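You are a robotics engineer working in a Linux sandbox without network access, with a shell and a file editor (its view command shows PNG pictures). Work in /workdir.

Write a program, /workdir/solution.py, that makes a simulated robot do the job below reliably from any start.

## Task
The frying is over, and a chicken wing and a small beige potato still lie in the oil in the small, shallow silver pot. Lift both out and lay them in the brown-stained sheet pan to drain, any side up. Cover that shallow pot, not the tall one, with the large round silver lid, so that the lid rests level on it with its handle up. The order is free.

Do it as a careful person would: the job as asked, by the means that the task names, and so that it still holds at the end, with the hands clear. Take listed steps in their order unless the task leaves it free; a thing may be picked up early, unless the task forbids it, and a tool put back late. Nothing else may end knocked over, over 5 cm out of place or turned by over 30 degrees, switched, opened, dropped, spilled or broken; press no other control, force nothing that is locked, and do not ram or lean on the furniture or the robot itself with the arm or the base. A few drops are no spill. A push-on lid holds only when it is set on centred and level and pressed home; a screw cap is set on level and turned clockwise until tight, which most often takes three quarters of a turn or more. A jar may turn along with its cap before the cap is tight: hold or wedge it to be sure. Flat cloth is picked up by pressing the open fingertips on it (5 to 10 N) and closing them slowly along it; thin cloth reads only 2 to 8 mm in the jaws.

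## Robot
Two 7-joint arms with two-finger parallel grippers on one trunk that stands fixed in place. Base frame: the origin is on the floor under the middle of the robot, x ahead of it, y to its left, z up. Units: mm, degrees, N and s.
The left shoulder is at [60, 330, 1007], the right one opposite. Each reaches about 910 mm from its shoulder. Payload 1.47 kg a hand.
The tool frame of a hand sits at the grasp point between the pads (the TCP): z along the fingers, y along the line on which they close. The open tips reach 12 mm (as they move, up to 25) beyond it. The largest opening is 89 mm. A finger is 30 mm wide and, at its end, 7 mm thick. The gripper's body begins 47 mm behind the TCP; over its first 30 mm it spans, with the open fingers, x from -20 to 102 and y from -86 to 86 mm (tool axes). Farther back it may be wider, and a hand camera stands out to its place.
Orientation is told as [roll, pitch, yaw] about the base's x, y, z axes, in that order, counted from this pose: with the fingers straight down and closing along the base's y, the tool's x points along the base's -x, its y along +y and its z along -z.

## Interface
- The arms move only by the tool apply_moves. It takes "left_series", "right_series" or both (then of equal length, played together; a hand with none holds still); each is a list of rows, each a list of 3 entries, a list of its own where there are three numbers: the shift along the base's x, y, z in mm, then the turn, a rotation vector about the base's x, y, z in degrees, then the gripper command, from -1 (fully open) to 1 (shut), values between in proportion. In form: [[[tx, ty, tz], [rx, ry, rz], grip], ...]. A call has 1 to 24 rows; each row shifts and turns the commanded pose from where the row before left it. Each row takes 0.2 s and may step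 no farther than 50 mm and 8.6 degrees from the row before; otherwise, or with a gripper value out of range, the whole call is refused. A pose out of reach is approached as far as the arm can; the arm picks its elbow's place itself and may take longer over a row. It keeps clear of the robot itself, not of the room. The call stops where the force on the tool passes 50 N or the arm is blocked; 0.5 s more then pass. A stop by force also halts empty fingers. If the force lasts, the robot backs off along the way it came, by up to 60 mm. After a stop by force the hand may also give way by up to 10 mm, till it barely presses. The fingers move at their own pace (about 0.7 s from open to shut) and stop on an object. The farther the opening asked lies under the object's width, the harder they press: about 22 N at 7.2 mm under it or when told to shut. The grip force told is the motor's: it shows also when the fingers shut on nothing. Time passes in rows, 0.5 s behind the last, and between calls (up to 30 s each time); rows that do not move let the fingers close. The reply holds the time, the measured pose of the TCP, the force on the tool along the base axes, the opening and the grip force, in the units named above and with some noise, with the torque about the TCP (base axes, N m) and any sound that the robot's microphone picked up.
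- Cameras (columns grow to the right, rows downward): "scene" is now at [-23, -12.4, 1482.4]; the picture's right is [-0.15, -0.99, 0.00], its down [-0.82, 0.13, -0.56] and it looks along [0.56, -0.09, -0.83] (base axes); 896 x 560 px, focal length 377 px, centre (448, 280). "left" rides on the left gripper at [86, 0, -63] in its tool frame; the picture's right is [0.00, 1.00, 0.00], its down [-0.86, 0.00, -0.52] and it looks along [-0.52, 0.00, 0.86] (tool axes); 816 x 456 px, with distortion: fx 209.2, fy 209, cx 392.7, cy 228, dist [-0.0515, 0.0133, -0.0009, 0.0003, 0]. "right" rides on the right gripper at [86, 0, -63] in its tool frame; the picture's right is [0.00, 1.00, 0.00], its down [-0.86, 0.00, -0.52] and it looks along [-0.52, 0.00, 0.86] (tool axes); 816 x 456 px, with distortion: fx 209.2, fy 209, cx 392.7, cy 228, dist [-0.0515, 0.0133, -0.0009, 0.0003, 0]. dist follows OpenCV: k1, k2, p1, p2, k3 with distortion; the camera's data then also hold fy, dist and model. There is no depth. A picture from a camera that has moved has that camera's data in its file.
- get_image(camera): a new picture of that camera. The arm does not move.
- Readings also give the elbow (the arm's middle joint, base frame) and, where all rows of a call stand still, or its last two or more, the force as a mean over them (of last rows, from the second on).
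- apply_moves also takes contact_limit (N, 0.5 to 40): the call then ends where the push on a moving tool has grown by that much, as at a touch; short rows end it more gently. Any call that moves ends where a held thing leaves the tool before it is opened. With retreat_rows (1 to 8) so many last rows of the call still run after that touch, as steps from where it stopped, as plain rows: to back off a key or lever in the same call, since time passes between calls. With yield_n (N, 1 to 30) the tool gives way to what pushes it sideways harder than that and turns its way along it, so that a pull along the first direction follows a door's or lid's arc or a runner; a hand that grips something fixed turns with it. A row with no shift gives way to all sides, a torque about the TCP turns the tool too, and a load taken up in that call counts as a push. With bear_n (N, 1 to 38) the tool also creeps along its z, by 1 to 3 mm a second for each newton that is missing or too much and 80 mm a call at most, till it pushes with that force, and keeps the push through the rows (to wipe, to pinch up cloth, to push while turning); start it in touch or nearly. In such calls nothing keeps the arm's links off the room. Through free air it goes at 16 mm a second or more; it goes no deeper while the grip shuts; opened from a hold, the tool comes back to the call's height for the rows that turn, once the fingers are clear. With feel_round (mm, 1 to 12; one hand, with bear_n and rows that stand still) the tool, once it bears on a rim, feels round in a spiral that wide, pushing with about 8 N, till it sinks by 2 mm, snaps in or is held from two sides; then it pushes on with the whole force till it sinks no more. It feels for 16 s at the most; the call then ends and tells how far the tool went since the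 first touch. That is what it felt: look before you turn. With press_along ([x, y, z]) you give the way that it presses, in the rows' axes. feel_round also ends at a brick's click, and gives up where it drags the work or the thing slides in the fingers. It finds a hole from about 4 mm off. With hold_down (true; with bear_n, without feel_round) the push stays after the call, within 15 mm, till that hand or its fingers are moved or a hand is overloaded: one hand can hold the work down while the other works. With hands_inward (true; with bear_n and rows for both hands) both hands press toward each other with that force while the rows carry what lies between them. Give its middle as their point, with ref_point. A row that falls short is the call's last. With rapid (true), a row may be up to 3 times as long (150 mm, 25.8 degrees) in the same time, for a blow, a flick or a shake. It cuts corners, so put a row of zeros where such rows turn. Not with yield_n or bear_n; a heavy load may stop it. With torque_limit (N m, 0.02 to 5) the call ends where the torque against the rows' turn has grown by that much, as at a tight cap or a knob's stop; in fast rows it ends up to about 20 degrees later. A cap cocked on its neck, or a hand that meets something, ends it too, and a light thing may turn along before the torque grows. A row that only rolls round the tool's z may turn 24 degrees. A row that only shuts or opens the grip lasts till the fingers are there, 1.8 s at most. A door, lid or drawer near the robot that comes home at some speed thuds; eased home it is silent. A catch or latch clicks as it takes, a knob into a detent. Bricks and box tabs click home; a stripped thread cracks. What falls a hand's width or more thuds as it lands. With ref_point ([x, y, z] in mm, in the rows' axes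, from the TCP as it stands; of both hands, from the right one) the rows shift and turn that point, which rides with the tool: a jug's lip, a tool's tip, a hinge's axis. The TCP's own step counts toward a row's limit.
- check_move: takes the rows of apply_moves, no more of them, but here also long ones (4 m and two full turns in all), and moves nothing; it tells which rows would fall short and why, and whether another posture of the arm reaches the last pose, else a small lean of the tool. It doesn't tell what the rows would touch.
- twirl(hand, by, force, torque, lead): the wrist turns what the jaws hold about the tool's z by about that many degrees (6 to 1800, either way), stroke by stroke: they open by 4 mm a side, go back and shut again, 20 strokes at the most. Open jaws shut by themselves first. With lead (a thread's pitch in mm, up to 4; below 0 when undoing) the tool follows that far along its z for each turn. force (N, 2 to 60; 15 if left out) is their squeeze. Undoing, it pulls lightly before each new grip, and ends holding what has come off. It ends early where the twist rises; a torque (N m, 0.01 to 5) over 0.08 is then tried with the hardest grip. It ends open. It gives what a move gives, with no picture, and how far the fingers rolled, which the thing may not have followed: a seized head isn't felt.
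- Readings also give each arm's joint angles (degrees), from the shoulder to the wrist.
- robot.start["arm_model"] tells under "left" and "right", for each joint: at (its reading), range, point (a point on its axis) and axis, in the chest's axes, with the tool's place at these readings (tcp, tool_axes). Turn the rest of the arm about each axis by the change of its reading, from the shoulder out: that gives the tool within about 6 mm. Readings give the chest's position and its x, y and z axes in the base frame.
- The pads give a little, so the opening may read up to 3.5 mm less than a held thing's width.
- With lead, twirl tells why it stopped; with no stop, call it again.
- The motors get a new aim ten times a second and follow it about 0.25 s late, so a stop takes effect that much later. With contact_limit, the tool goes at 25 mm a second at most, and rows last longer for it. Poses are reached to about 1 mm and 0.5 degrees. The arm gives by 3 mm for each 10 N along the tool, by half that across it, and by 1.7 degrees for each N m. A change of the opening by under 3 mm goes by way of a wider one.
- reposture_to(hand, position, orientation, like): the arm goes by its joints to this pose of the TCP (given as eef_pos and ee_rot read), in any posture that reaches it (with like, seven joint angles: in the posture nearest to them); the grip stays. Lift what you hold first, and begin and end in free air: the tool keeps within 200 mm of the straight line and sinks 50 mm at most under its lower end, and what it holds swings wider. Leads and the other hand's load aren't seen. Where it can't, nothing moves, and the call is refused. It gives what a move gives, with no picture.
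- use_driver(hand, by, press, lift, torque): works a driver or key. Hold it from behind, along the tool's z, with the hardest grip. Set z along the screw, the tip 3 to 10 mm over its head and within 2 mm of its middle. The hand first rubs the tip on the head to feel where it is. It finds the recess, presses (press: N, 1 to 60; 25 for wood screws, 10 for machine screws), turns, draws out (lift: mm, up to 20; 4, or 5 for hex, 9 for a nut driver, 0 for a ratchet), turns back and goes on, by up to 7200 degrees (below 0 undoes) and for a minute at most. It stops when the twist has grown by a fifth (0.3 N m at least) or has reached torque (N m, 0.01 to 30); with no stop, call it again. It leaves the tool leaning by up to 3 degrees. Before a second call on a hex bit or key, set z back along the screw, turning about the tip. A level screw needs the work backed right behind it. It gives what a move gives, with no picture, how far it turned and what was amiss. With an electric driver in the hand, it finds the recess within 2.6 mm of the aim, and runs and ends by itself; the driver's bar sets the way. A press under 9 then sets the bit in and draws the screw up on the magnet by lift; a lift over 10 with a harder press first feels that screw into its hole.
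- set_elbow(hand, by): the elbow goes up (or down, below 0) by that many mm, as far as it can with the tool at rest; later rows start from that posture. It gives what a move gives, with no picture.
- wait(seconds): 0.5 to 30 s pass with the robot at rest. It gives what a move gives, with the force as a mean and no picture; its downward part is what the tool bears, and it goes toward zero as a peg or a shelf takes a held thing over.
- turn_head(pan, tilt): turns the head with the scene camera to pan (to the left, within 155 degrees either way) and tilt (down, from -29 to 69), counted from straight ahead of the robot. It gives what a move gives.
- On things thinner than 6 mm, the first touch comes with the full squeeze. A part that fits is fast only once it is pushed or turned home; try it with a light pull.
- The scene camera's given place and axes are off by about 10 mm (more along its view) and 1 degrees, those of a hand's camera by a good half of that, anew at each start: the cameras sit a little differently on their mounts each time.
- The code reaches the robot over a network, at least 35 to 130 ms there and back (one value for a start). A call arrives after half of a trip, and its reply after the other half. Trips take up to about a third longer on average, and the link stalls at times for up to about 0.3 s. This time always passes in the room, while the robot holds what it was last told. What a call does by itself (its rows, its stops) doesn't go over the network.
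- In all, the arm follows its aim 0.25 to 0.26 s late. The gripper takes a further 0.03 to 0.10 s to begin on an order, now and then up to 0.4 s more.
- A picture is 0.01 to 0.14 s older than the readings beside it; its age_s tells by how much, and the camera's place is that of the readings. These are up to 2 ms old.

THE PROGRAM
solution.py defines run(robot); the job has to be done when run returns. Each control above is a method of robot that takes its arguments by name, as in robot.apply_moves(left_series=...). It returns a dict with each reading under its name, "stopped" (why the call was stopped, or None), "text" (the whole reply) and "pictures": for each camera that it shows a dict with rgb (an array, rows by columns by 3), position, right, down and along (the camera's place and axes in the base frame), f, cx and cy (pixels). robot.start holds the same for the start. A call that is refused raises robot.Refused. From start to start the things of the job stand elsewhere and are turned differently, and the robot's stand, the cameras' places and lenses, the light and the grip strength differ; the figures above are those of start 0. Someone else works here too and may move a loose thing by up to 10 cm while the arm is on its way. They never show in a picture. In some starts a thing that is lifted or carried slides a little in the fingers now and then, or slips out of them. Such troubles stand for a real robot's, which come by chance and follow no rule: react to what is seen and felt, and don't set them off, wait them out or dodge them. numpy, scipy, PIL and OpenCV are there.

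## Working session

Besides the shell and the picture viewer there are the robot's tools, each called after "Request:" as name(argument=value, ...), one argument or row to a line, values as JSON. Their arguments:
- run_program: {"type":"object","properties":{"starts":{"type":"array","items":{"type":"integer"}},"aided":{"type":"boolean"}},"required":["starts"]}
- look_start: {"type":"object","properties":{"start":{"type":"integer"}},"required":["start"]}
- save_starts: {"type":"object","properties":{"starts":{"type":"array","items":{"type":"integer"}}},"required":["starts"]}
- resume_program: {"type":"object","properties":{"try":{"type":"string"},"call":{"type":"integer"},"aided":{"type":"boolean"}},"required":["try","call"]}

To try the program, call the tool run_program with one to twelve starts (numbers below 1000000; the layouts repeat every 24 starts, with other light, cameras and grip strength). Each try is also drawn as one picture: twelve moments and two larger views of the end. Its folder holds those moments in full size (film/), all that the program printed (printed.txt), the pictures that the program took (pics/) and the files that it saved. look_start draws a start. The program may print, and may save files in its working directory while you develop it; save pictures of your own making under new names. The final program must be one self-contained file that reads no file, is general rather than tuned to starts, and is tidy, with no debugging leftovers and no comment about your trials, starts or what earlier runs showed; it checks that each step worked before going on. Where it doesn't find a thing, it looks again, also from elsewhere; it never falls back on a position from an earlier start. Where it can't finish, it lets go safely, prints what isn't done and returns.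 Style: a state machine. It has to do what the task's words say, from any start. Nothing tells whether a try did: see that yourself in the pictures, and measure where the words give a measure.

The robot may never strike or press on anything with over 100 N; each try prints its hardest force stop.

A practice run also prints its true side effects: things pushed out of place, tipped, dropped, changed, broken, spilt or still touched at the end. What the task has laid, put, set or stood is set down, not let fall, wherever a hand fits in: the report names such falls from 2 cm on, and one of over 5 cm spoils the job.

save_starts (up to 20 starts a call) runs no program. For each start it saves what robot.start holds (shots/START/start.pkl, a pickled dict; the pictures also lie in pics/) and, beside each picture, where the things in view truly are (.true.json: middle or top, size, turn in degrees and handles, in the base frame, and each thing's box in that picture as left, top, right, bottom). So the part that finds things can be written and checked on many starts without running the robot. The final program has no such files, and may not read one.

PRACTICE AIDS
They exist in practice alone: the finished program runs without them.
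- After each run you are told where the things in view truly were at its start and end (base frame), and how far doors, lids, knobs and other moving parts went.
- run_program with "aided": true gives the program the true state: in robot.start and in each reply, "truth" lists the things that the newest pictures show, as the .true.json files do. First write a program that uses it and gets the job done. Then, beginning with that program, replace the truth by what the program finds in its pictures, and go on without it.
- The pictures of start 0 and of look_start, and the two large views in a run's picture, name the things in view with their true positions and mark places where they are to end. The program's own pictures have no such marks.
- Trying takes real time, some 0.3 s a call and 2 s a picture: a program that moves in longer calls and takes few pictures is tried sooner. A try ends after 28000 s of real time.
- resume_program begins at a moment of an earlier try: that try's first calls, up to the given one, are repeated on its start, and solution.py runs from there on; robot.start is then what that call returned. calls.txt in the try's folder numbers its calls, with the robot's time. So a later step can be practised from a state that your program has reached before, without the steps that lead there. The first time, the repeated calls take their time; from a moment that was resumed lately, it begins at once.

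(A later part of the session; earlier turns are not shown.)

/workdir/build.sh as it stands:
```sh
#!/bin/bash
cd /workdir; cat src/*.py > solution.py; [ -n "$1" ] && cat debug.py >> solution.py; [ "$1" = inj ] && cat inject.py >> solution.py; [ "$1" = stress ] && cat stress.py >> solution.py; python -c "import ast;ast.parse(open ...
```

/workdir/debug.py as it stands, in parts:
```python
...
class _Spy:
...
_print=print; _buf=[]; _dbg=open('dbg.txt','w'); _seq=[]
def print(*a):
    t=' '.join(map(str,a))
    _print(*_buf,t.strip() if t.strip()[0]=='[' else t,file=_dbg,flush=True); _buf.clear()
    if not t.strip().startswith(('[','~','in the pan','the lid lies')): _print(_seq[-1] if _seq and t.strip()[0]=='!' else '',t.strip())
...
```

```bash
cd /workdir && cat src/c_find.py src/e_plan.py
```

```text
# ---------------------------------------------------------------------------- finding the things

LID_RINGS = [(LID_RADIUS, LID_PLATE, 1.0), (LID_GROOVE[0], LID_PLATE, 0.5), (LID_GROOVE[1], LID_PLATE, -0.5)]
MOST_LID_SLOPE = 3.0


def tint(colours):
    """Log ratios red to green and green to blue, which shade and exposure leave alone."""
    level = np.log(np.asarray(colours, np.float32) + 8.0)
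    return level[..., :2] - level[..., 1:]


def white_point(pictures):
    """Tint of grey things: most bright, unclipped pixels show concrete or bare metal."""
    pixels = np.concatenate([np.asarray(p["rgb"])[::4, ::4].reshape(-1, 3) for p in pictures])
    return np.median(tint(pixels[(pixels.mean(1) > 90) & (pixels.max(1) < 250)]), 0)


def find_pot(view, around, half, heights):
    """Foot point of the shallow pot from a distant view, or None."""
    rings = [(POT_LIP, POT_HEIGHT, 1.0), (POT_BASE, 2.0, 0.6)]
    foot, score = search_rings(view, rings, around, half, heights)
    return foot if score > 0.7 else None


def measure_rim(view, foot, half, radius, height):
    """Foot point of a round thing near `foot` from a close view of its rim, or None."""
    heights = foot[2] + np.array([-12.0, 0.0, 12.0])
    rough, _ = search_rings(view, [(radius, height, 1.0)], foot, half, heights)
    centre, share = fit_rim(view, rough + height * UP, radius)
    return centre - height * UP if share > 0.5 else None


def find_pot_rim(view, foot):
    """Foot point of the pot from a close view, when its height is only roughly known."""
    rough, _ = search_rings(view, [(POT_LIP, POT_HEIGHT, 1.0)], foot, 150, foot[2] + np.arange(-60.0, 61.0, 10.0))
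    return measure_rim(view, rough, 12, POT_LIP, POT_HEIGHT)


def pot_handle_bearing(view, pot):
    """Direction of the line through the pot's handles: two bright loops round dark holes."""
    bars = [(156, y) for y in range(-30, 31, 6)] + [(x, y) for x in range(126, 151, 6) for y in (-40, 40)]
    holes = [(137, y) for y in range(-20, 21, 5)]
    angles = np.arange(0.0, 360.0, 2.0)
    frames = np.stack([heading(angles), heading(angles + 90)], 1)
    bright, dark = (view.brightness(pot + POT_HANDLE_HEIGHT * UP + np.array(spots) @ frames)[0].mean(1)
                    for spots in (bars, holes))
    return float(angles[np.argmax((bright - dark).reshape(2, -1).sum(0))])


def find_lid(view, around, half):
    """Foot point of the lid from a distant view, or None."""
    foot, score = search_rings(view, LID_RINGS, around, half, around[2] + NEAR_HEIGHTS)
    return at_height(foot, around[2]) if score > 0.7 else None


def measure_level_lid(view, foot):
    """Foot point of the lid near `foot` if it lies level, or None."""
    foot = measure_rim(view, foot, 150, LID_RADIUS, LID_PLATE)
    if foot is None or slope(fit_tilted_rim([view], foot + LID_PLATE * UP, LEVEL, LID_RADIUS)[1]) > MOST_LID_SLOPE:
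        return None
    return foot


def measure_lid(views, around, pot):
    """Foot point and tilt of a lid that may lie flat, lean on the pot or lie on it; or None twice.

    One view of a circle fits two tilts, so this takes two.
    """
    fits = []
    for angle, lift in ((0, 0), (8, 23), (16, 45), (24, 67), (32, 87), (0, POT_HEIGHT), (9, POT_HEIGHT)):
        tilt = rotation(-angle * heading(bearing(pot - around) + 90.0))
        pivot = at_height(around, pot[2] + lift)
        rough, _ = search_rings(views[0].levelled(pivot, tilt), LID_RINGS, pivot, 150, [pivot[2]])
        fits.append(fit_tilted_rim(views, pivot + tilt @ (rough + LID_PLATE * UP - pivot), tilt, LID_RADIUS))
    centre, tilt, share = max(fits, key=lambda fit: fit[2])
    return (centre - LID_PLATE * tilt[:, 2], tilt) if share > 0.55 else (None, None)


def lid_bar_bearing(view, lid):
    """Direction of the lid's bar handle, the only straight line on the smooth plate."""
    grid = plane_grid(lid + (LID_BAR - 10) * UP, 45, 1.0)
    level, _ = view.brightness(grid)
    along_x, along_y = np.gradient(cv2.GaussianBlur(level, (0, 0), 1.2))
    middle = flat_distance(grid, lid) < 28
    doubled = np.sum((along_x + 1j * along_y)[middle] ** 2)
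    return float(np.degrees(np.angle(doubled)) / 2 + 90)


@dataclass
class Pan:
    """The sheet pan: the middle of its underside and the direction of its long sides."""
    centre: np.ndarray
    yaw: float

    def local(self, points):
        """Coordinates along and across the pan."""
        return (np.asarray(points) - self.centre) @ heading(np.array([self.yaw, self.yaw + 90.0])).T

    def margin(self, points):
        """How far points lie inside the pan's outer edge."""
        return (np.array(PAN_HALF) - np.abs(self.local(points))).min(-1)

    def wall(self):
        """Points along the pan's sloping wall."""
        grid = plane_grid(self.centre, 290, 4.0)
        return grid[np.abs(self.margin(grid) - 10) < 10]


def find_pan(view, white, around, half):
    """The pan as a thin bright rectangle round a brown patch, or None."""
    step = 4.0
    grid = plane_grid(around + PAN_RIM * UP, half + 280, step)
    colours, inside = view.sample(grid)
    shade = tint(colours) - white
    brown = (inside & (shade[..., 0] > 0.15) & (shade[..., 1] > 0.05)).astype(np.float32)
    ridge = cv2.morphologyEx(view.brightness(grid)[0], cv2.MORPH_TOPHAT, np.ones((5, 5)))
    ridge = inside * ridge / (ridge + 0.1)
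    offsets = plane_grid(np.zeros(3), 290, step)
    within = np.abs(grid[..., :2] - around[:2]).max(-1) <= half
    best = (None, 0.5)
    for yaw in np.arange(0.0, 180.0, 2.0):
        depth = Pan(np.zeros(3), yaw).margin(offsets)
        parts = [(ridge, np.exp(-0.5 * ((depth - 2.5) / 2.5) ** 2), 1.0), (brown, depth > 70, 0.4)]
        score = within * sum(weight * cv2.filter2D(image, -1, (kernel / kernel.sum()).astype(np.float32))
                             for image, kernel, weight in parts)
        index = np.unravel_index(score.argmax(), score.shape)
        if score[index] > best[1]:
            best = (Pan(grid[index] - PAN_RIM * UP, yaw), score[index])
    return best[0]


@dataclass
class Piece:
    """A piece of food: the middle of its thickest part, and its outline at that height."""
    name: str
    core: np.ndarray
    outline: np.ndarray

    def shifted(self, travel):
        return Piece(self.name, self.core + travel, self.outline + travel)

    def seen_from(self, position, frame):
        """The piece in the coordinates of another frame."""
        return Piece(self.name, (self.core - position) @ frame, (self.outline - position) @ frame)


def food_masks(colours, white):
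    """Where a picture shows the yellow of the potato and the pink of the wing."""
    red, yellow = np.moveaxis(cv2.GaussianBlur((tint(colours) - white).astype(np.float32), (0, 0), 1.2), -1, 0)
    glaring = colours[..., 0] > 250
    potato = (yellow > 0.17) & (yellow < 0.45) & (glaring | (red > 0.03)) & (red < 0.25)
    pale = (yellow < 0.13) & (red < 0.25) & ~ndimage.binary_dilation(potato, iterations=3)
    pink = pale & (red > 0.07)
    # Glare hides the pink: a small glaring patch that borders on pink belongs to the wing.
    smooth = ndimage.gaussian_gradient_magnitude(colours.mean(-1), 1.0) < 4
    patches, _ = ndimage.label(glaring & pale & smooth)
    small = np.bincount(patches.ravel()) < 2000
    bordering = np.unique(patches[ndimage.binary_dilation(pink, iterations=4)])
    joined = np.isin(patches, bordering) & small[patches]
    return {"potato": potato, "wing": pink | (ndimage.binary_dilation(joined, iterations=4) & glaring & pale)}


def find_food(view, white, centre, half, allowed):
    """Pieces lying on the level of `centre` where `allowed(points)` holds, by name."""
    grid = plane_grid(centre + FOOD_RADIUS * UP, half, 1.0)
    colours, inside = view.sample(grid)
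    usable = inside & allowed(grid) & (colours.mean(-1) > 70)
    pieces = {}
    for name, mask in food_masks(colours, white).items():
        mask = ndimage.binary_fill_holes(ndimage.binary_opening(mask & usable, iterations=2))
        depth = ndimage.distance_transform_edt(mask)
        labels, count = ndimage.label(mask)
        radii = np.array(ndimage.maximum(depth, labels, np.arange(count + 1))) / FOOD_RADIUS
        label = np.abs(radii - 1).argmin()
        if 0.7 < radii[label] < 1.5:
            blob = labels == label
            core = grid[blob & (depth > 0.8 * depth[blob].max())].mean(0)
            pieces[name] = Piece(name, core, grid[blob & (depth < 1.2)])
    return pieces


# ---------------------------------------------------------------------------- planning

ROOM, TIGHT_ROOM = 9.0, 1.0
PUSH_OPENING = 12.0


def candidate_frames(direction, tilt, spread=60):
    """Orientations, with their lean and twist, that lean within `spread` of a direction.

    The fingers close within `tilt` of level, and the body and camera stay well above their tips.
    """
    sets = np.array([(aside, lean, twist) for lean in range(0, 57, 4) for twist in range(-140, 141, 7)
                     for aside in (range(-spread, spread + 1, 15) if lean else [0])], float)
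    swings = rotation(-sets[:, 1:2] * heading(direction + sets[:, 0] + 90.0))
    frames = swings @ rotation((direction + sets[:, 2:]) * UP) @ STRAIGHT_DOWN
    shape = hand_points(50.0)
    body, tips = ((frames[:, 2] @ part[ConvexHull(part).vertices].T).min(1)
                  for part in (shape[shape[:, 2] < -45], shape[shape[:, 2] > 0]))
    keep = (body - tips > 33) & (np.abs(frames[:, 2, 1]) < np.sin(np.radians(tilt)))
    return frames[keep], sets[keep, 1], np.abs(sets[keep, 2])


def placed(points, positions, frames):
    """Points of the tool frame in the base frame, for each pose."""
    return points @ np.swapaxes(frames, -1, -2) + positions[..., None, :]


def pot_clearance(points, pot):
    """Least distance of each set of points from the pot's wall."""
    aside = np.abs(flat_distance(points, pot) - (POT_RADIUS + POT_INNER) / 2) - (POT_RADIUS - POT_INNER) / 2
    above = points[..., 2] - pot[2] - POT_HEIGHT
    return np.where((aside > 0) & (above > 0), np.hypot(aside, above), np.maximum(aside, above)).min(-1)


@dataclass
class Grasp:
    """A pose of the hand round a piece, the piece's width there, and the opening to come with."""
    piece: Piece
    position: np.ndarray
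    frame: np.ndarray
    width: float
    opening: float
    clearance: float
    merit: float


@dataclass
class Push:
    """A pose with the fingertips on a piece, and the travel from there."""
    piece: Piece
    position: np.ndarray
    frame: np.ndarray
    travel: np.ndarray
    merit: float


def pinch(piece, frames):
    """For each frame: the point between the pads' contacts, their distance, and their skew."""
    across = frames[:, :, 1] * [1, 1, 0]
    across /= np.linalg.norm(across, axis=1, keepdims=True)
    along = np.cross(UP, across)
    u, v = ((piece.outline - piece.core) @ axis.T for axis in (across, along))
    extents, contacts = [], []
    for sign in (1, -1):
        out = np.where(np.abs(v) < 22, sign * u, -100.0)
        touching = out > out.max(0) - 1.2
        extents.append(out.max(0))
        contacts.append((v * touching).sum(0) / touching.sum(0))
    width = extents[0] + extents[1]
    middle = piece.core + across * (extents[0] - extents[1])[:, None] / 2
    middle += along * (contacts[0] + contacts[1])[:, None] / 2
    return middle, width, np.degrees(np.arctan2(np.abs(contacts[0] - contacts[1]), width))


def plan_grasp(hand, piece, obstacles, pot, retreat=None):
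    """The grasp that best keeps off the pot and low obstacles (sets of points), reaching down to the floor.

    With a retreat it is a tight one, for a piece at the wall: it opens less and stays that far short.
    """
    tight = retreat is not None
    frames, leans, twists = candidate_frames(hand.bearing_to(piece.core), 21.0, 180 if tight else 60)
    middles, widths, skews = pinch(piece, frames)
    if tight:
        along = np.cross(UP, frames[:, :, 1])
        middles += along * np.clip(0.2 * along @ (pot - piece.core), -retreat, retreat)[:, None]
    tilts = np.degrees(np.arcsin(np.abs(frames[:, 2, 1])))
    corner = 15 * np.abs(frames[:, 2, 0]) + (widths / 2 + 7) * np.abs(frames[:, 2, 1])
    depth = np.maximum((FOOD_RADIUS - 1 - corner) / -frames[:, 2, 2], 12.0)
    tips = middles + frames[:, :, 2] * depth[:, None]
    tips[:, 2] = piece.core[2] - FOOD_RADIUS + 1 + corner
    positions = tips - frames[:, :, 2] * finger_tip(np.minimum(widths, FULL_OPENING))[:, None]
    usable = (skews < (30 if tight else 22)) & (widths < 64) & hand.suits(positions, frames)
    openings = np.round((widths + (10 if tight else 22)) / 4) * 4
    best = None
    for opening in np.unique(openings[usable]):
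        group = np.flatnonzero(usable & (openings == opening))
        shape = np.vstack([hand_points(opening), hand_points(widths[group].mean() - 2)])
        points = placed(shape, positions[group], frames[group])
        low = points[..., 2] < piece.core[2] + FOOD_RADIUS + 4
        gaps = np.full(low.shape, np.inf)
        for obstacle in obstacles:
            gaps[low] = np.minimum(gaps[low], cKDTree(obstacle[:, :2]).query(points[low][:, :2])[0] + 5)
        clearance = np.minimum(pot_clearance(points, pot), gaps.min(1))
        merits = (np.minimum(clearance, 18) - 0.25 * skews[group] - 0.3 * tilts[group]
                  - 0.04 * leans[group] - 0.01 * twists[group] - 0.1 * widths[group])
        if tight:
            merits -= 100 * (clearance < TIGHT_ROOM)
        top = merits.argmax()
        if best is None or merits[top] > best.merit:
            index = group[top]
            best = Grasp(piece, positions[index], frames[index], widths[index], opening,
                         clearance[top], merits[top])
    return best


def plan_push(hand, piece, travel, pot):
    """The push with the fingertips on the back slope of a piece that best keeps off the pot, or None."""
    way = travel / np.linalg.norm(travel)
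    aside = np.cross(UP, way)
    middle = piece.core + aside * ((piece.outline.mean(0) - piece.core) @ aside) / 2
    frames, _, twists = candidate_frames(hand.bearing_to(piece.core), 6.0, 180)
    face = np.array([(x, y, 0) for x in np.arange(-15.0, 16.0, 1.5) for y in (-12, -6, 6, 12)])
    faces = face @ np.swapaxes(frames, 1, 2)
    shape, radius = hand_points(PUSH_OPENING), FOOD_RADIUS
    pushes = []
    for back in range(4, 37, 4):
        spots = faces[..., :2] - back * way[:2]
        lifts = np.sqrt(np.maximum(radius ** 2 - np.sum(spots ** 2, -1), 9.0)) - faces[..., 2]
        contacts = spots[np.arange(len(frames)), lifts.argmax(1)]
        slopes = np.minimum(-contacts @ way[:2] / radius, 0.8)
        positions = middle - back * way + np.outer(lifts.max(1), UP) - finger_tip(PUSH_OPENING) * frames[:, :, 2]
        usable = np.flatnonzero((slopes > 0.25) & (np.abs(contacts @ aside[:2]) < 9)
                                & hand.suits(positions, frames) & hand.suits(positions + travel, frames))
        clearances = np.minimum(*(pot_clearance(placed(shape, end, frames[usable]), pot)
                                  for end in (positions[usable], positions[usable] + travel)))
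        for index, clearance in zip(usable[clearances > 2], clearances[clearances > 2]):
            merit = (min(clearance, 9) + 6 * slopes[index] - 0.05 * back - 0.01 * twists[index]
                     - 5 * abs(frames[index, :, 1] @ way))
            pushes.append(Push(piece, positions[index], frames[index], travel, merit))
    return max(pushes, key=lambda push: push.merit, default=None)


def plan_shift(hand, piece, pot):
    """The travel toward the pot's middle after which a piece is best grasped, or None."""
    outward = heading(hand.bearing_to(pot))
    travels = [(pot + offset * outward - piece.core) * [1, 1, 0] for offset in (-16, -8, 0, 8, 16, 24)]
    grasps = [(plan_grasp(hand, piece.shifted(travel), [], pot), travel) for travel in travels]
    grasps = [(grasp.merit, travel) for grasp, travel in grasps if grasp and grasp.clearance > ROOM + 2]
    return max(grasps, key=lambda pair: pair[0])[1] if grasps else None


def plan_lay(hand, held, pan, taken, pot):
    """Pose in which a held piece (given in the tool frame) meets the pan's floor, or None."""
    spots = plane_grid(pan.centre + PAN_FLOOR * UP, 280, 14.0).reshape(-1, 3)
    spots = spots[pan.margin(spots) > 75]
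    for other in taken:
        spots = spots[flat_distance(spots, other) > 115]
    frames, leans, twists = candidate_frames(hand.bearing_to(pan.centre), 12.0)
    cores = frames @ held.core
    outlines = placed(held.outline[::6], -cores, frames)
    gripper = placed(hand_points(hand.opening), -cores, frames)[..., 2].min(1)
    heights = np.max([np.full(len(frames), FOOD_RADIUS), 6 - outlines[..., 2].min(1), -gripper], 0)
    positions = spots[:, None] + heights[:, None] * UP - cores
    spans, places = pan.local(pan.centre + outlines), pan.local(spots)[:, None]
    margins = (PAN_HALF - np.maximum(places + spans.max(1), -places - spans.min(1))).min(-1)
    off_middle = np.maximum(flat_distance(spots, pan.centre) - 65, 0)
    costs = (heights + 0.1 * np.ptp(outlines[..., 2], axis=1) + 0.02 * twists + 0.03 * leans
             + 0.25 * np.maximum(75 - margins, 0)
             + (0.06 * off_middle + 0.02 * flat_distance(spots, pot))[:, None])
    costs[~hand.suits(positions, frames) | (margins < 42)] = np.inf
    if not np.isfinite(costs).any():
        return None
    spot, index = np.unravel_index(costs.argmin(), costs.shape)
    return positions[spot, index], frames[index]


def plan_lid_grip(lid, direction, lean):
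    """Pose with the lid's bar between the pads and the fingertips just above its plate."""
    frame = tool_frame(direction, lean)
    lowest = 3 + 15 * frame[2, 0]
    depth = (LID_BAR - LID_PLATE - lowest) / -frame[2, 2]
    return lid + LID_BAR * UP - frame[:, 2] * (finger_tip(8.0) - depth), frame
```

```bash
cd /workdir && cp solution.py solution_v41.py && rm -rf src_v41 && cp -r src src_v41 && python -c "
import random; random.seed(41)
L=list(range(24)); random.shuffle(L)
S=[24*random.randrange(2000,41000)+l for l in L]
print(S[:12],[s%24 for s in S[:12]]); print(S[12:],[s%24 for s in S[12:]])"; md5sum solution.py
```

```text
[236452, 972472, 99926, 728420, 491282, 387534, 162361, 614565, 795406, 244611, 921312, 77153] [4, 16, 14, 20, 2, 6, 1, 21, 22, 3, 0, 17]
[242679, 203219, 273853, 327571, 132200, 467265, 547866, 402407, 88997, 956767, 334402, 732036] [15, 11, 13, 19, 8, 9, 18, 23, 5, 7, 10, 12]
adbb98a3bd799cfc0df6b06d4a5bd3f1  solution.py
```

Request:
run_program(
  starts=[236452,972472,99926,728420,491282,387534,162361,614565,795406,244611,921312,77153],
  aided=false,
)

```text
start 236452: the program ran to its end; ended at 222 s after 140 calls; force stops 0; side effects: none; picture: runs/041_start236452/film.png
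truly, at the start (base frame, mm): stained sheet pan top [408.0, 758.0, 755.0], turned -90.0 degrees; new potato middle [899.0, 436.0, 771.0], turned -90.0 degrees; pot lid middle [442.0, 305.0, 775.0], turned -56.0 degrees; shallow fry pot middle [850.0, 440.0, 802.0], turned 0.0 degrees; stained sheet pan middle [408.0, 758.0, 765.0], turned -89.0 degrees
truly, at the end (base frame, mm): chicken wing middle [328.0, 711.0, 771.0], turned -117.0 degrees; stained sheet pan top [408.0, 758.0, 755.0], turned -90.0 degrees; new potato middle [456.0, 733.0, 771.0], turned -31.0 degrees; pot lid middle [853.0, 440.0, 875.0], turned -172.0 degrees; shallow fry pot middle [850.0, 440.0, 802.0], turned 0.0 degrees
truly, parts that move: yellow lighter trigger slides from 0 (shut) to 9 (open) mm: -0 at the start, -0 to -0 on the way, -0 at the end
done

start 972472: the program ran to its end; ended at 208 s after 131 calls; force stops 0; side effects: none; picture: runs/041_start972472/film.png
truly, at the start (base frame, mm): chicken wing middle [808.0, -402.0, 772.0], turned -135.0 degrees; stained sheet pan top [754.0, 106.0, 755.0], turned -135.0 degrees; new potato middle [873.0, -469.0, 771.0], turned -135.0 degrees; pot lid middle [429.0, -163.0, 775.0], turned -81.0 degrees; shallow fry pot middle [842.0, -431.0, 802.0], turned -45.0 degrees
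truly, at the end (base frame, mm): chicken wing middle [672.0, 126.0, 771.0], turned -148.0 degrees; stained sheet pan top [754.0, 106.0, 755.0], turned -135.0 degrees; new potato middle [785.0, 47.0, 771.0], turned -65.0 degrees; pot lid middle [842.0, -433.0, 875.0], turned 172.0 degrees; shallow fry pot middle [842.0, -431.0, 802.0], turned -45.0 degrees
truly, parts that move: yellow lighter trigger slides from 0 (shut) to 9 (open) mm: -0 at the start, -0 to -0 on the way, -0 at the end; thermometer spring clip turns from -8 (shut) to 30 (open) degrees: -5.7 at the start, -5.7 to -5.7 on the way, -5.7 at the end
done

start 99926: the program ran to its end; ended at 244 s after 152 calls; force stops 0; side effects: none; picture: runs/041_start99926/film.png
truly, at the start (base frame, mm): stained sheet pan top [707.0, 328.0, 755.0], turned 43.0 degrees; new potato middle [944.0, -327.0, 771.0], turned -135.0 degrees; pot lid middle [508.0, -41.0, 775.0], turned 111.0 degrees; shallow fry pot middle [912.0, -290.0, 802.0], turned -45.0 degrees; stained sheet pan middle [707.0, 328.0, 765.0], turned 45.0 degrees
truly, at the end (base frame, mm): chicken wing middle [722.0, 195.0, 772.0], turned 175.0 degrees; stained sheet pan top [707.0, 328.0, 755.0], turned 43.0 degrees; new potato middle [667.0, 270.0, 773.0], turned -43.0 degrees; pot lid middle [910.0, -294.0, 875.0], turned 3.0 degrees; shallow fry pot middle [909.0, -294.0, 802.0], turned -51.0 degrees
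truly, parts that move: yellow lighter trigger slides from 0 (shut) to 9 (open) mm: -0 at the start, -0 to -0 on the way, -0 at the end
done

start 728420: the program ran to its end; ended at 210 s after 136 calls; force stops 0; side effects: none; picture: runs/041_start728420/film.png
truly, at the start (base frame, mm): chicken wing middle [808.0, -402.0, 772.0], turned -135.0 degrees; stained sheet pan top [754.0, 106.0, 755.0], turned -135.0 degrees; new potato middle [873.0, -469.0, 771.0], turned -135.0 degrees; pot lid middle [349.0, -123.0, 775.0], turned -175.0 degrees; shallow fry pot middle [842.0, -431.0, 802.0], turned -45.0 degrees
truly, at the end (base frame, mm): chicken wing middle [693.0, 102.0, 771.0], turned -152.0 degrees; stained sheet pan top [754.0, 106.0, 755.0], turned -135.0 degrees; new potato middle [782.0, 54.0, 771.0], turned -65.0 degrees; pot lid middle [840.0, -430.0, 875.0], turned -7.0 degrees; shallow fry pot middle [842.0, -431.0, 802.0], turned -45.0 degrees
truly, parts that move: yellow lighter trigger slides from 0 (shut) to 9 (open) mm: -0 at the start, -0 to -0 on the way, -0 at the end; thermometer spring clip turns from -8 (shut) to 30 (open) degrees: -5.7 at the start, -5.7 to -5.7 on the way, -5.7 at the end
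done

start 491282: the program ran to its end; ended at 42 s after 22 calls; force stops 0; side effects: none; picture: runs/041_start491282/film.png
truly, at the start (base frame, mm): stained sheet pan top [683.0, -35.0, 755.0], turned -135.0 degrees; new potato middle [803.0, -610.0, 771.0], turned -135.0 degrees; pot lid middle [342.0, -243.0, 775.0], turned -52.0 degrees; shallow fry pot middle [771.0, -573.0, 802.0], turned -45.0 degrees
truly, at the end (base frame, mm): chicken wing middle [744.0, -509.0, 772.0], turned -158.0 degrees; stained sheet pan top [683.0, -35.0, 755.0], turned -135.0 degrees; new potato middle [778.0, -596.0, 771.0], turned -160.0 degrees; pot lid middle [342.0, -243.0, 775.0], turned -52.0 degrees; shallow fry pot middle [764.0, -548.0, 802.0], turned -69.0 degrees
truly, parts that move: yellow lighter trigger slides from 0 (shut) to 9 (open) mm: -0 at the start, -0 to -0 on the way, -0 at the end
calibrate: the move fell short
survey: the move fell short
calibrate: the move fell short
survey: given up after too many attempts
finish: the hand could not be taken clear: the move fell short
not done: the potato is not in the pan; the wing is not in the pan; the pot is not covered

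start 387534: the program ran to its end; ended at 202 s after 131 calls; force stops 0; side effects: none; picture: runs/041_start387534/film.png
truly, at the start (base frame, mm): stained sheet pan top [754.0, 106.0, 755.0], turned -135.0 degrees; new potato middle [873.0, -469.0, 771.0], turned -135.0 degrees; pot lid middle [389.0, -68.0, 775.0], turned -58.0 degrees; shallow fry pot middle [842.0, -431.0, 802.0], turned -45.0 degrees
truly, at the end (base frame, mm): chicken wing middle [675.0, 135.0, 771.0], turned -125.0 degrees; stained sheet pan top [754.0, 106.0, 755.0], turned -135.0 degrees; new potato middle [772.0, 55.0, 771.0], turned -57.0 degrees; pot lid middle [844.0, -432.0, 875.0], turned 173.0 degrees; shallow fry pot middle [842.0, -431.0, 802.0], turned -45.0 degrees
truly, parts that move: yellow lighter trigger slides from 0 (shut) to 9 (open) mm: -0 at the start, -0 to -0 on the way, -0 at the end; thermometer spring clip turns from -8 (shut) to 30 (open) degrees: -5.7 at the start, -5.7 to -5.7 on the way, -5.7 at the end
done

start 162361: the program ran to its end; ended at 201 s after 128 calls; force stops 0; side effects: none; picture: runs/041_start162361/film.png
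truly, at the start (base frame, mm): stained sheet pan top [754.0, 106.0, 755.0], turned -135.0 degrees; new potato middle [873.0, -469.0, 771.0], turned -135.0 degrees; pot lid middle [375.0, -155.0, 775.0], turned -37.0 degrees; shallow fry pot middle [842.0, -431.0, 802.0], turned -45.0 degrees; stained sheet pan middle [754.0, 106.0, 765.0], turned -134.0 degrees
truly, at the end (base frame, mm): chicken wing middle [668.0, 126.0, 771.0], turned -152.0 degrees; stained sheet pan top [754.0, 106.0, 755.0], turned -135.0 degrees; new potato middle [789.0, 60.0, 771.0], turned -67.0 degrees; pot lid middle [842.0, -432.0, 875.0], turned -7.0 degrees; shallow fry pot middle [842.0, -431.0, 802.0], turned -45.0 degrees
truly, parts that move: yellow lighter trigger slides from 0 (shut) to 9 (open) mm: -0 at the start, -0 to -0 on the way, -0 at the end; thermometer spring clip turns from -8 (shut) to 30 (open) degrees: -5.7 at the start, -5.7 to -5.7 on the way, -5.7 at the end
done

start 614565: the program ran to its end; ended at 203 s after 130 calls; force stops 0; side effects: none; picture: runs/041_start614565/film.png
truly, at the start (base frame, mm): stained sheet pan top [754.0, 106.0, 755.0], turned -135.0 degrees; new potato middle [873.0, -469.0, 771.0], turned -135.0 degrees; pot lid middle [524.0, -242.0, 775.0], turned -132.0 degrees; shallow fry pot middle [842.0, -431.0, 802.0], turned -45.0 degrees
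truly, at the end (base frame, mm): chicken wing middle [669.0, 128.0, 771.0], turned -155.0 degrees; stained sheet pan top [754.0, 106.0, 755.0], turned -135.0 degrees; new potato middle [778.0, 58.0, 771.0], turned -64.0 degrees; pot lid middle [840.0, -430.0, 875.0], turned -8.0 degrees; shallow fry pot middle [842.0, -431.0, 802.0], turned -45.0 degrees
truly, parts that move: yellow lighter trigger slides from 0 (shut) to 9 (open) mm: -0 at the start, -0 to -0 on the way, -0 at the end; thermometer spring clip turns from -8 (shut) to 30 (open) degrees: -5.7 at the start, -5.7 to -5.7 on the way, -5.7 at the end
done

start 795406: the program ran to its end; ended at 211 s after 133 calls; force stops 0; side effects: none; picture: runs/041_start795406/film.png
truly, at the start (base frame, mm): stained sheet pan top [754.0, 106.0, 755.0], turned -135.0 degrees; new potato middle [873.0, -469.0, 771.0], turned -135.0 degrees; pot lid middle [358.0, -147.0, 775.0], turned 62.0 degrees; shallow fry pot middle [842.0, -431.0, 802.0], turned -45.0 degrees
truly, at the end (base frame, mm): chicken wing middle [668.0, 129.0, 771.0], turned -157.0 degrees; stained sheet pan top [754.0, 106.0, 755.0], turned -135.0 degrees; new potato middle [777.0, 58.0, 771.0], turned -65.0 degrees; pot lid middle [840.0, -431.0, 875.0], turned 173.0 degrees; shallow fry pot middle [842.0, -431.0, 802.0], turned -45.0 degrees
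truly, parts that move: yellow lighter trigger slides from 0 (shut) to 9 (open) mm: -0 at the start, -0 to -0 on the way, -0 at the end
survey: it found no way there; nothing moved
done

start 244611: the program ran to its end; ended at 202 s after 130 calls; force stops 0; side effects: none; picture: runs/041_start244611/film.png
truly, at the start (base frame, mm): stained sheet pan top [718.0, 0.0, 755.0], turned -135.0 degrees; new potato middle [838.0, -575.0, 771.0], turned -135.0 degrees; pot lid middle [371.0, -153.0, 775.0], turned -46.0 degrees; shallow fry pot middle [806.0, -537.0, 802.0], turned -45.0 degrees
truly, at the end (base frame, mm): chicken wing middle [634.0, 31.0, 771.0], turned -152.0 degrees; stained sheet pan top [718.0, 0.0, 755.0], turned -135.0 degrees; new potato middle [740.0, -51.0, 771.0], turned -62.0 degrees; pot lid middle [806.0, -538.0, 875.0], turned -16.0 degrees; shallow fry pot middle [806.0, -537.0, 802.0], turned -45.0 degrees
truly, parts that move: yellow lighter trigger slides from 0 (shut) to 9 (open) mm: -0 at the start, -0 to -0 on the way, -0 at the end; thermometer spring clip turns from -8 (shut) to 30 (open) degrees: -5.7 at the start, -5.7 to -5.7 on the way, -5.7 at the end
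done

start 921312: the program ran to its end; ended at 231 s after 155 calls; force stops 0; side effects: none; picture: runs/041_start921312/film.png
truly, at the start (base frame, mm): chicken wing middle [773.0, -508.0, 772.0], turned -135.0 degrees; stained sheet pan top [718.0, 0.0, 755.0], turned -135.0 degrees; new potato middle [838.0, -575.0, 771.0], turned -135.0 degrees; pot lid middle [316.0, -210.0, 775.0], turned -64.0 degrees; shallow fry pot middle [806.0, -537.0, 802.0], turned -45.0 degrees
truly, at the end (base frame, mm): chicken wing middle [634.0, 17.0, 771.0], turned -141.0 degrees; stained sheet pan top [718.0, 0.0, 755.0], turned -135.0 degrees; new potato middle [749.0, -53.0, 771.0], turned -63.0 degrees; pot lid middle [808.0, -538.0, 875.0], turned -15.0 degrees; shallow fry pot middle [806.0, -537.0, 802.0], turned -45.0 degrees
truly, parts that move: yellow lighter trigger slides from 0 (shut) to 9 (open) mm: -0 at the start, -0 to -0 on the way, -0 at the end
cover_pot: the move was stopped: stopped in row 8 (right hand): the held thing left the tool; the commanded pose is now the measured one
check_lid: the lid does not lie level on the pot
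done

start 77153: the program ran to its end; ended at 202 s after 131 calls; force stops 0; side effects: none; picture: runs/041_start77153/film.png
truly, at the start (base frame, mm): stained sheet pan top [754.0, 106.0, 755.0], turned -135.0 degrees; new potato middle [873.0, -469.0, 771.0], turned -135.0 degrees; pot lid middle [444.0, -187.0, 775.0], turned 85.0 degrees; shallow fry pot middle [842.0, -431.0, 802.0], turned -45.0 degrees
truly, at the end (base frame, mm): chicken wing middle [670.0, 122.0, 771.0], turned -146.0 degrees; stained sheet pan top [754.0, 106.0, 755.0], turned -135.0 degrees; new potato middle [780.0, 51.0, 771.0], turned -66.0 degrees; pot lid middle [840.0, -430.0, 875.0], turned -8.0 degrees; shallow fry pot middle [842.0, -431.0, 802.0], turned -45.0 degrees
truly, parts that move: yellow lighter trigger slides from 0 (shut) to 9 (open) mm: -0 at the start, -0 to -0 on the way, -0 at the end; thermometer spring clip turns from -8 (shut) to 30 (open) degrees: -5.7 at the start, -5.7 to -5.7 on the way, -5.7 at the end
done
```

View /workdir/runs/041_start491282/film.png

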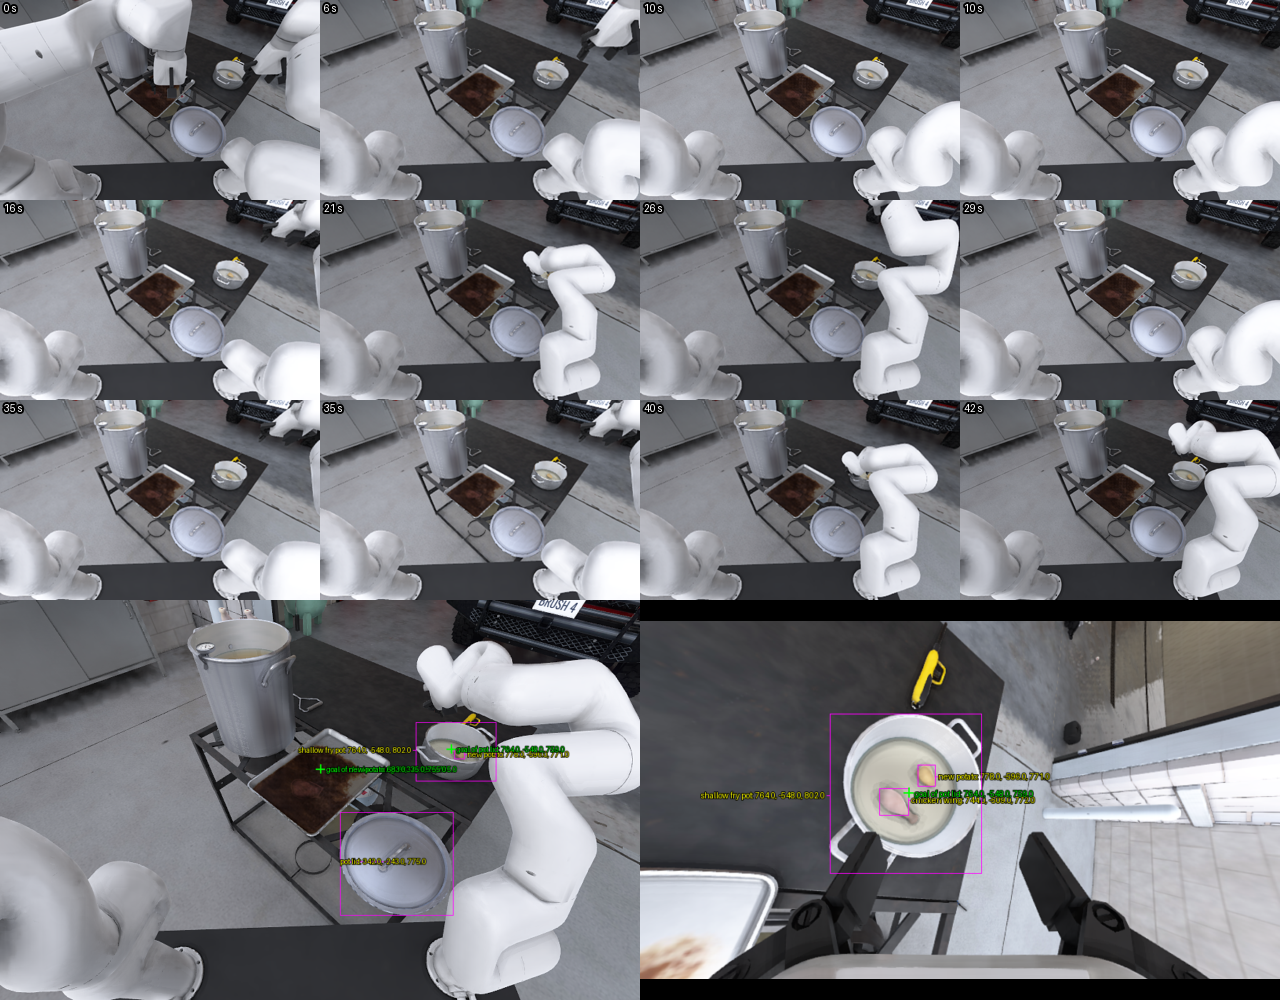

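```bash
cd /workdir && cat runs/041_start491282/calls.txt; ls runs/041_start491282 runs/041_start491282/pics; cat runs/041_start795406/calls.txt | head -12
```

```text
1 1.4 s apply_moves
2 4.8 s reposture_to
3 6.1 s apply_moves
4 9.9 s reposture_to
5 9.9 s get_image
6 13.1 s apply_moves
7 15.9 s apply_moves
8 18.5 s apply_moves
9 18.5 s get_image
10 21.1 s apply_moves
11 21.8 s reposture_to
12 24.4 s apply_moves
13 25.2 s reposture_to
14 26.2 s apply_moves
15 28.7 s reposture_to
16 28.8 s get_image
17 31.7 s apply_moves
18 34.7 s apply_moves
19 37.4 s apply_moves
20 37.5 s get_image
21 40.0 s apply_moves
22 41.5 s apply_moves
runs/041_start491282:
calls.txt
film
film.png
pics
printed.txt
solution.py

runs/041_start491282/pics:
000_left.json
000_left.png
000_right.json
000_right.png
000_scene.json
000_scene.png
006_scene.json
006_scene.png
011_right.json
011_right.png
020_scene.json
020_scene.png
025_right.json
025_right.png
1 1.4 s apply_moves
2 5.1 s reposture_to
3 6.7 s apply_moves
4 10.7 s reposture_to
5 10.8 s get_image
6 13.8 s apply_moves
7 17.1 s apply_moves
8 19.7 s apply_moves
9 19.8 s get_image
10 22.4 s apply_moves
11 22.5 s get_image
12 25.2 s apply_moves
```

Request:
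save_starts(
  starts=[491282,795406],
)

```text
shots/491282: start.pkl, pics/000_scene.true.json, pics/000_right.true.json, pics/000_left.true.json
shots/795406: start.pkl, pics/000_scene.true.json, pics/000_right.true.json, pics/000_left.true.json
```

```bash
cd /workdir && cat > jlog.py <<'EOF'


def inject(job,spy):
    out=open('stress.txt','w')
    def log(*a): _print(*a,file=out,flush=True)
    for h in job.hands: log(h.side,np.round(h.position),np.round(h.reading[h.side+'_joint angles']),h.shoulder.round())
    ga=_Spy.__getattr__
    def G(s,n):
        g=ga(s,n)
        def w(**k):
            side=k.get('hand') or ('left' if 'left_series' in k else 'right' if 'right_series' in k else None)
            try: d=g(**k)
            except Exception as e: log('REFUSED',n,side,e); raise
            if side and n!='check_move':
                log(s.n,_seq[-1] if _seq else '',n,side,np.round(d[side+'_eef_pos']),'q',np.round(d[side+'_joint angles']),'F',np.round(d[side+'_contact_force']),[l for l in d['text'].split('\n') if 'short' in l or 'limit' in l or 'reach' in l][:2])
            return d
        return w
    _Spy.__getattr__=G
    def stop(): return 'finish'
    job.inspect_pot=stop
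    cal=job.calibrate
    def c2():
        log('pot guess',job.pot.round(),'true',spy.T.get('pot')); return cal()
    job.calibrate=c2
    fp=find_pot_rim
    def f2(v,foot):
        r=fp(v,foot); log('rim',None if r is None else r.round()); return r
    globals()['find_pot_rim']=f2
EOF
./build.sh dev && cat jlog.py >> solution.py
```

```text
1674 solution.py
```

Request:
run_program(
  starts=[491282,795406,2],
  aided=true,
)

```text
start 491282: the program ran to its end; ended at 42 s after 22 calls; force stops 0; side effects: none; picture: runs/043_start491282/film.png
truly, at the start (base frame, mm): stained sheet pan top [683.0, -35.0, 755.0], turned -135.0 degrees; new potato middle [803.0, -610.0, 771.0], turned -135.0 degrees; pot lid middle [342.0, -243.0, 775.0], turned -52.0 degrees; shallow fry pot middle [771.0, -573.0, 802.0], turned -45.0 degrees
truly, at the end (base frame, mm): chicken wing middle [744.0, -507.0, 772.0], turned -161.0 degrees; stained sheet pan top [683.0, -35.0, 755.0], turned -135.0 degrees; new potato middle [775.0, -596.0, 771.0], turned -162.0 degrees; pot lid middle [342.0, -243.0, 775.0], turned -52.0 degrees; shallow fry pot middle [762.0, -548.0, 802.0], turned -71.0 degrees
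truly, parts that move: yellow lighter trigger slides from 0 (shut) to 9 (open) mm: -0 at the start, -0 to -0 on the way, -0 at the end
 calibrate: the move fell short
 survey: the move fell short
 calibrate: the move fell short
 survey: given up after too many attempts
 finish: the hand could not be taken clear: the move fell short
 not done: the potato is not in the pan; the wing is not in the pan; the pot is not covered
 C REC  REC  C REC

start 795406: the program ran to its end; ended at 33 s after 19 calls; force stops 0; side effects: none; picture: runs/043_start795406/film.png
truly, at the start (base frame, mm): stained sheet pan top [754.0, 106.0, 755.0], turned -135.0 degrees; new potato middle [873.0, -469.0, 771.0], turned -135.0 degrees; pot lid middle [358.0, -147.0, 775.0], turned 62.0 degrees; shallow fry pot middle [842.0, -431.0, 802.0], turned -45.0 degrees
truly, at the end (base frame, mm): chicken wing middle [808.0, -402.0, 772.0], turned -135.0 degrees; stained sheet pan top [754.0, 106.0, 755.0], turned -135.0 degrees; new potato middle [873.0, -469.0, 771.0], turned -135.0 degrees; pot lid middle [358.0, -147.0, 775.0], turned 62.0 degrees; shallow fry pot middle [842.0, -431.0, 802.0], turned -45.0 degrees
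truly, parts that move: yellow lighter trigger slides from 0 (shut) to 9 (open) mm: -0 at the start, -0 to -0 on the way, -0 at the end
 survey: it found no way there; nothing moved
 not done: the potato is not in the pan; the wing is not in the pan; the pot is not covered
 REC  C

start 2: the program ran to its end; ended at 34 s after 18 calls; force stops 0; side effects: none; picture: runs/043_start2/film.png
truly, at the start (base frame, mm): stained sheet pan top [683.0, -35.0, 755.0], turned -135.0 degrees; new potato middle [803.0, -610.0, 771.0], turned -135.0 degrees; pot lid middle [342.0, -243.0, 775.0], turned -52.0 degrees; shallow fry pot middle [771.0, -573.0, 802.0], turned -45.0 degrees
truly, at the end (base frame, mm): chicken wing middle [738.0, -544.0, 772.0], turned -135.0 degrees; stained sheet pan top [683.0, -35.0, 755.0], turned -135.0 degrees; new potato middle [803.0, -610.0, 771.0], turned -135.0 degrees; pot lid middle [342.0, -243.0, 775.0], turned -52.0 degrees; shallow fry pot middle [771.0, -573.0, 802.0], turned -45.0 degrees
truly, parts that move: yellow lighter trigger slides from 0 (shut) to 9 (open) mm: -0 at the start, -0 to -0 on the way, -0 at the end
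 not done: the potato is not in the pan; the wing is not in the pan; the pot is not covered
 C
```

```bash
cd /workdir && for s in 491282 795406 2; do echo == $s; cut -c1-330 runs/042_start$s/stress.txt; done
```

```text
== 491282
== 795406
== 2cut: runs/042_start491282/stress.txt: No such file or directory
cut: runs/042_start795406/stress.txt: No such file or directory
cut: runs/042_start2/stress.txt: No such file or directory
```

```bash
cd /workdir && for s in 491282 795406 2; do echo == $s; cut -c1-420 runs/043_start$s/stress.txt; done
```

```text
== 491282
left [ 318.  -42. 1138.] [  49.   -3.    6.   93.    0.   91. -125.] [  60.  330. 1007.]
right [ 375. -412. 1127.] [-56. -33.  28. 116.  15.  94. 149.] [  60. -330. 1007.]
1 survey apply_moves left [ 317.  -42. 1238.] q [  49.    6.    8.   64.   -1.  110. -124.] F [ 0.  0. -0.] []
2 survey reposture_to left [ 145.  648. 1237.] q [-76. -19.   1.  90.   0. 109.  -0.] F [-1.  1.  0.] []
3 survey apply_moves right [ 374. -412. 1238.] q [-57. -24.  27.  91.  12. 110. 152.] F [ 0. -0.  0.] []
4 survey reposture_to right [ 145. -649. 1237.] q [-75. -19.   0.  91.   0. 108.  -0.] F [-0.  0. -0.] []
pot guess [ 780. -592.  690.] true (array([ 771., -573.,  802.]), -45.0)
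6 calibrate apply_moves right [ 176. -765. 1237.] q [-76. -27.   0. 113.   0.  60.  -0.] F [-1.  0.  0.] []
7 calibrate apply_moves right [ 484. -483. 1237.] q [-48. -30.  19. 113.  16.  61. -12.] F [ 0. -0. -0.] []
8 calibrate apply_moves right [ 693. -568.  919.] q [-41.  26.  21. 106. -22.  18. -46.] F [-0. -1. -1.] []
rim [ 784. -579.  640.]
10 calibrate apply_moves right [ 733. -480.  865.] q [ 13.  39. -22.  93. -49.  35.  56.] F [-0. -4. 19.] []
11 survey reposture_to left [ 144.  649. 1237.] q [-76. -19.   1.  90.   0. 109.  -1.] F [-0. -0.  0.] []
12 survey apply_moves right [ 730. -476. 1219.] q [ 10.  31. -17.  51. -32.  75.  18.] F [-0.  0.  0.] []
13 survey reposture_to left [ 145.  648. 1237.] q [-76. -19.   1.  90.   0. 109.  -1.] F [ 0. -0.  1.] []
14 survey apply_moves right [ 730. -476. 1237.] q [  8.  34. -17.  43. -30.  79.  15.] F [-0.  0.  0.] []
15 survey reposture_to right [ 145. -648. 1237.] q [-76. -19.   1.  91.   0. 108.  -0.] F [-0. -0. -0.] []
pot guess [ 776. -576.  690.] true (array([ 767., -559.,  802.]), -59.0)
17 calibrate apply_moves right [ 176. -766. 1236.] q [-76. -27.   1. 113.   0.  60.  -0.] F [ 0. -0.  2.] []
18 calibrate apply_moves right [ 487. -475. 1237.] q [-47. -30.  20. 112.  16.  61. -12.] F [1. 1. 0.] []
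19 calibrate apply_moves right [ 690. -553.  921.] q [-40.  25.  21. 108. -23.  17. -44.] F [-1.  1.  0.] []
rim [ 780. -566.  640.]
21 calibrate apply_moves right [ 726. -468.  865.] q [ 13.  37. -22.  96. -51.  34.  58.] F [-7. -3. 24.] []
22 recover apply_moves right [ 722. -463. 1018.] q [ 14.  25. -18.  90. -43.  50.  40.] F [-0.  0.  0.] []
== 795406
left [ 463.   -7. 1102.] [  30.   10.   11.   82.   -2.   88. -139.] [  60.  330. 1007.]
right [ 416. -327. 1076.] [  76.  -48.  -49.  120.  -34.   95. -145.] [  60. -330. 1007.]
1 survey apply_moves left [ 466.   -7. 1237.] q [  32.   20.   12.   46.   -5.  109. -138.] F [-1.  1.  0.] []
REFUSED reposture_to left it found no way there; nothing moved
2 survey reposture_to left [ 145.  649. 1237.] q [-76. -19.   1.  90.   0. 109.  -0.] F [-1.  0.  0.] []
3 survey apply_moves right [ 417. -326. 1236.] q [  84.  -32.  -49.   84.  -26.  115. -152.] F [-0.  0.  0.] []
4 survey reposture_to right [ 146. -649. 1237.] q [-76. -19.   1.  90.   0. 109.  -0.] F [ 1.  0. -1.] []
pot guess [ 848. -440.  765.] true (array([ 842., -431.,  802.]), -45.0)
6 calibrate apply_moves right [ 177. -764. 1238.] q [-75. -28.   0. 113.  -0.  60.   1.] F [-0. -0.  0.] []
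7 calibrate apply_moves right [ 504. -394. 1235.] q [-42. -31.  22. 113.  20.  62. -15.] F [ 0. -0.  0.] []
8 calibrate apply_moves right [ 760. -430.  995.] q [-34.  28.  31.  92. -24.  32. -45.] F [-1. -1.  0.] []
rim [ 839. -430.  754.]
10 calibrate apply_moves right [ 764. -343.  961.] q [  7.  33.   2.  85. -55.  51.  48.] F [ 0. -1.  0.] []
rim [ 840. -428.  753.]
12 calibrate apply_moves right [ 745. -495.  961.] q [-58.  43.  49.  87.  15.  39. -28.] F [-0. -0.  0.] []
rim [ 839. -433.  754.]
14 calibrate apply_moves right [ 759. -422.  944.] q [-22.  29.  16.  96. -16.  24.  10.] F [ 0. -1.  1.] []
rim [ 839. -431.  754.]
16 calibrate apply_moves right [ 759. -423. 1039.] q [-23.  24.  19.  88. -12.  37.   7.] F [1. 0. 0.] []
17 calibrate apply_moves right [ 508. -390. 1234.] q [-29. -28.  15. 113.  12.  60.  -9.] F [-0.  0.  0.] []
18 calibrate apply_moves right [ 507. -387. 1237.] q [-28. -29.  14. 113.  12.  60.  -9.] F [-0. -0. -0.] []
== 2
left [ 389.  -45. 1104.] [  33.    5.   17.   89.   -2.   86. -130.] [  60.  330. 1007.]
right [ 382. -514. 1083.] [-63. -24.  26. 118.  10.  83. 140.] [  60. -330. 1007.]
1 survey apply_moves left [ 388.  -45. 1237.] q [  37.   20.   19.   46.   -7.  115. -128.] F [ 0. -0.  1.] []
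2 survey reposture_to left [ 145.  648. 1237.] q [-76. -19.   0.  90.   0. 109.  -0.] F [-0.  1.  0.] []
3 survey apply_moves right [ 382. -514. 1237.] q [-63. -13.  26.  84.   6. 108. 144.] F [-1.  1.  0.] []
4 survey reposture_to right [ 145. -648. 1237.] q [-74. -19.  -1.  91.  -0. 108.   0.] F [-0.  0.  0.] []
pot guess [ 780. -576.  765.] true (array([ 771., -573.,  802.]), -45.0)
6 calibrate apply_moves right [ 176. -765. 1237.] q [-75. -27.   0. 113.   0.  60.  -0.] F [-0. -0. -1.] []
7 calibrate apply_moves right [ 486. -477. 1238.] q [-47. -30.  19. 112.  16.  61. -12.] F [-0.  0.  1.] []
8 calibrate apply_moves right [ 695. -553.  994.] q [-40.  20.  23. 103. -14.  27. -51.] F [-1. -0. -1.] []
rim [ 771. -581.  738.]
10 calibrate apply_moves right [ 717. -477.  946.] q [ -1.  28.  -2.  94. -56.  48.  52.] F [-1.  0.  1.] []
rim [ 767. -580.  739.]
12 calibrate apply_moves right [ 658. -626.  944.] q [-72.  35.  45.  98.  28.  36. -38.] F [ 1. -0. -0.] []
rim [ 771. -566.  738.]
14 calibrate apply_moves right [ 696. -540.  929.] q [-28.  23.  10. 107. -10.  19.   7.] F [ 0. -0.  0.] []
rim [ 769. -573.  736.]
16 calibrate apply_moves right [ 696. -540. 1036.] q [-30.  16.  12.  98.  -6.  34.   4.] F [0. 0. 0.] []
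17 calibrate apply_moves right [ 487. -472. 1238.] q [-33. -28.  10. 112.   8.  60.  -6.] F [ 0. -1. -1.] []
18 calibrate apply_moves right [ 486. -476. 1237.] q [-33. -28.  10. 113.   8.  60.  -6.] F [-0.  0.  0.] []
```

```bash
cd /workdir && cat data.py | head -40; ls runs | wc -l; ls runs/041_start972472/pics | head -60 | tr '\n' ' '; cat runs/041_start972472/pics/006_scene.json; nproc
```

```text
import glob,pickle,numpy as np
np.set_printoptions(precision=1,suppress=True,linewidth=170)
def src(*parts):
    g={}; import sys,types
    m=types.ModuleType('sol'); sys.modules['sol']=m
    exec(compile(''.join(open(f).read() for f in sorted(glob.glob('src/*.py')) if f[4] in parts),'sol','exec'),m.__dict__); return m
def pic(s,n):
    d=pickle.load(open(glob.glob(f'runs/01[01]_start{s}/{n}.pkl')[0],'rb')); return list(d['pictures'].values())[0]
def tru(s):
    T={}
    for n in ('s0','p0','n0','l0'):
        for t in pickle.load(open(glob.glob(f'runs/01[01]_start{s}/{n}.pkl')[0],'rb'))['truth']:
            if 'top' not in t or 'pan' not in T: T[[k for k in('wing','potato','lid','fry pot','pan','') if k in t['name']][0].replace('fry ','')]=t
    for t in T.values(): t['p']=np.array(t.get('centre',t.get('top')))
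    return T
210
000_left.json 000_left.png 000_right.json 000_right.png 000_scene.json 000_scene.png 007_scene.json 007_scene.png 012_right.json 012_right.png 015_right.json 015_right.png 017_right.json 017_right.png 020_right.json 020_right.png 021_scene.json 021_scene.png 023_right.json 023_right.png 027_right.json 027_right.png 040_right.json 040_right.png 042_right.json 042_right.png 054_right.json 054_right.png 057_right.json 057_right.png 059_right.json 059_right.png 073_right.json 073_right.png 077_right.json 077_right.png 089_right.json 089_right.png 101_right.json 101_right.png 104_right.json 104_right.png 109_scene.json 109_scene.png 110_right.json 110_right.png 111_scene.json 111_scene.png 113_right.json 113_right.png 115_right.json 115_right.png 120_right.json 120_right.png 122_scene.json 122_scene.png 129_right.json 129_right.png 131_right.json 131_right.png 2cat: runs/041_start972472/pics/006_scene.json: No such file or directory
```

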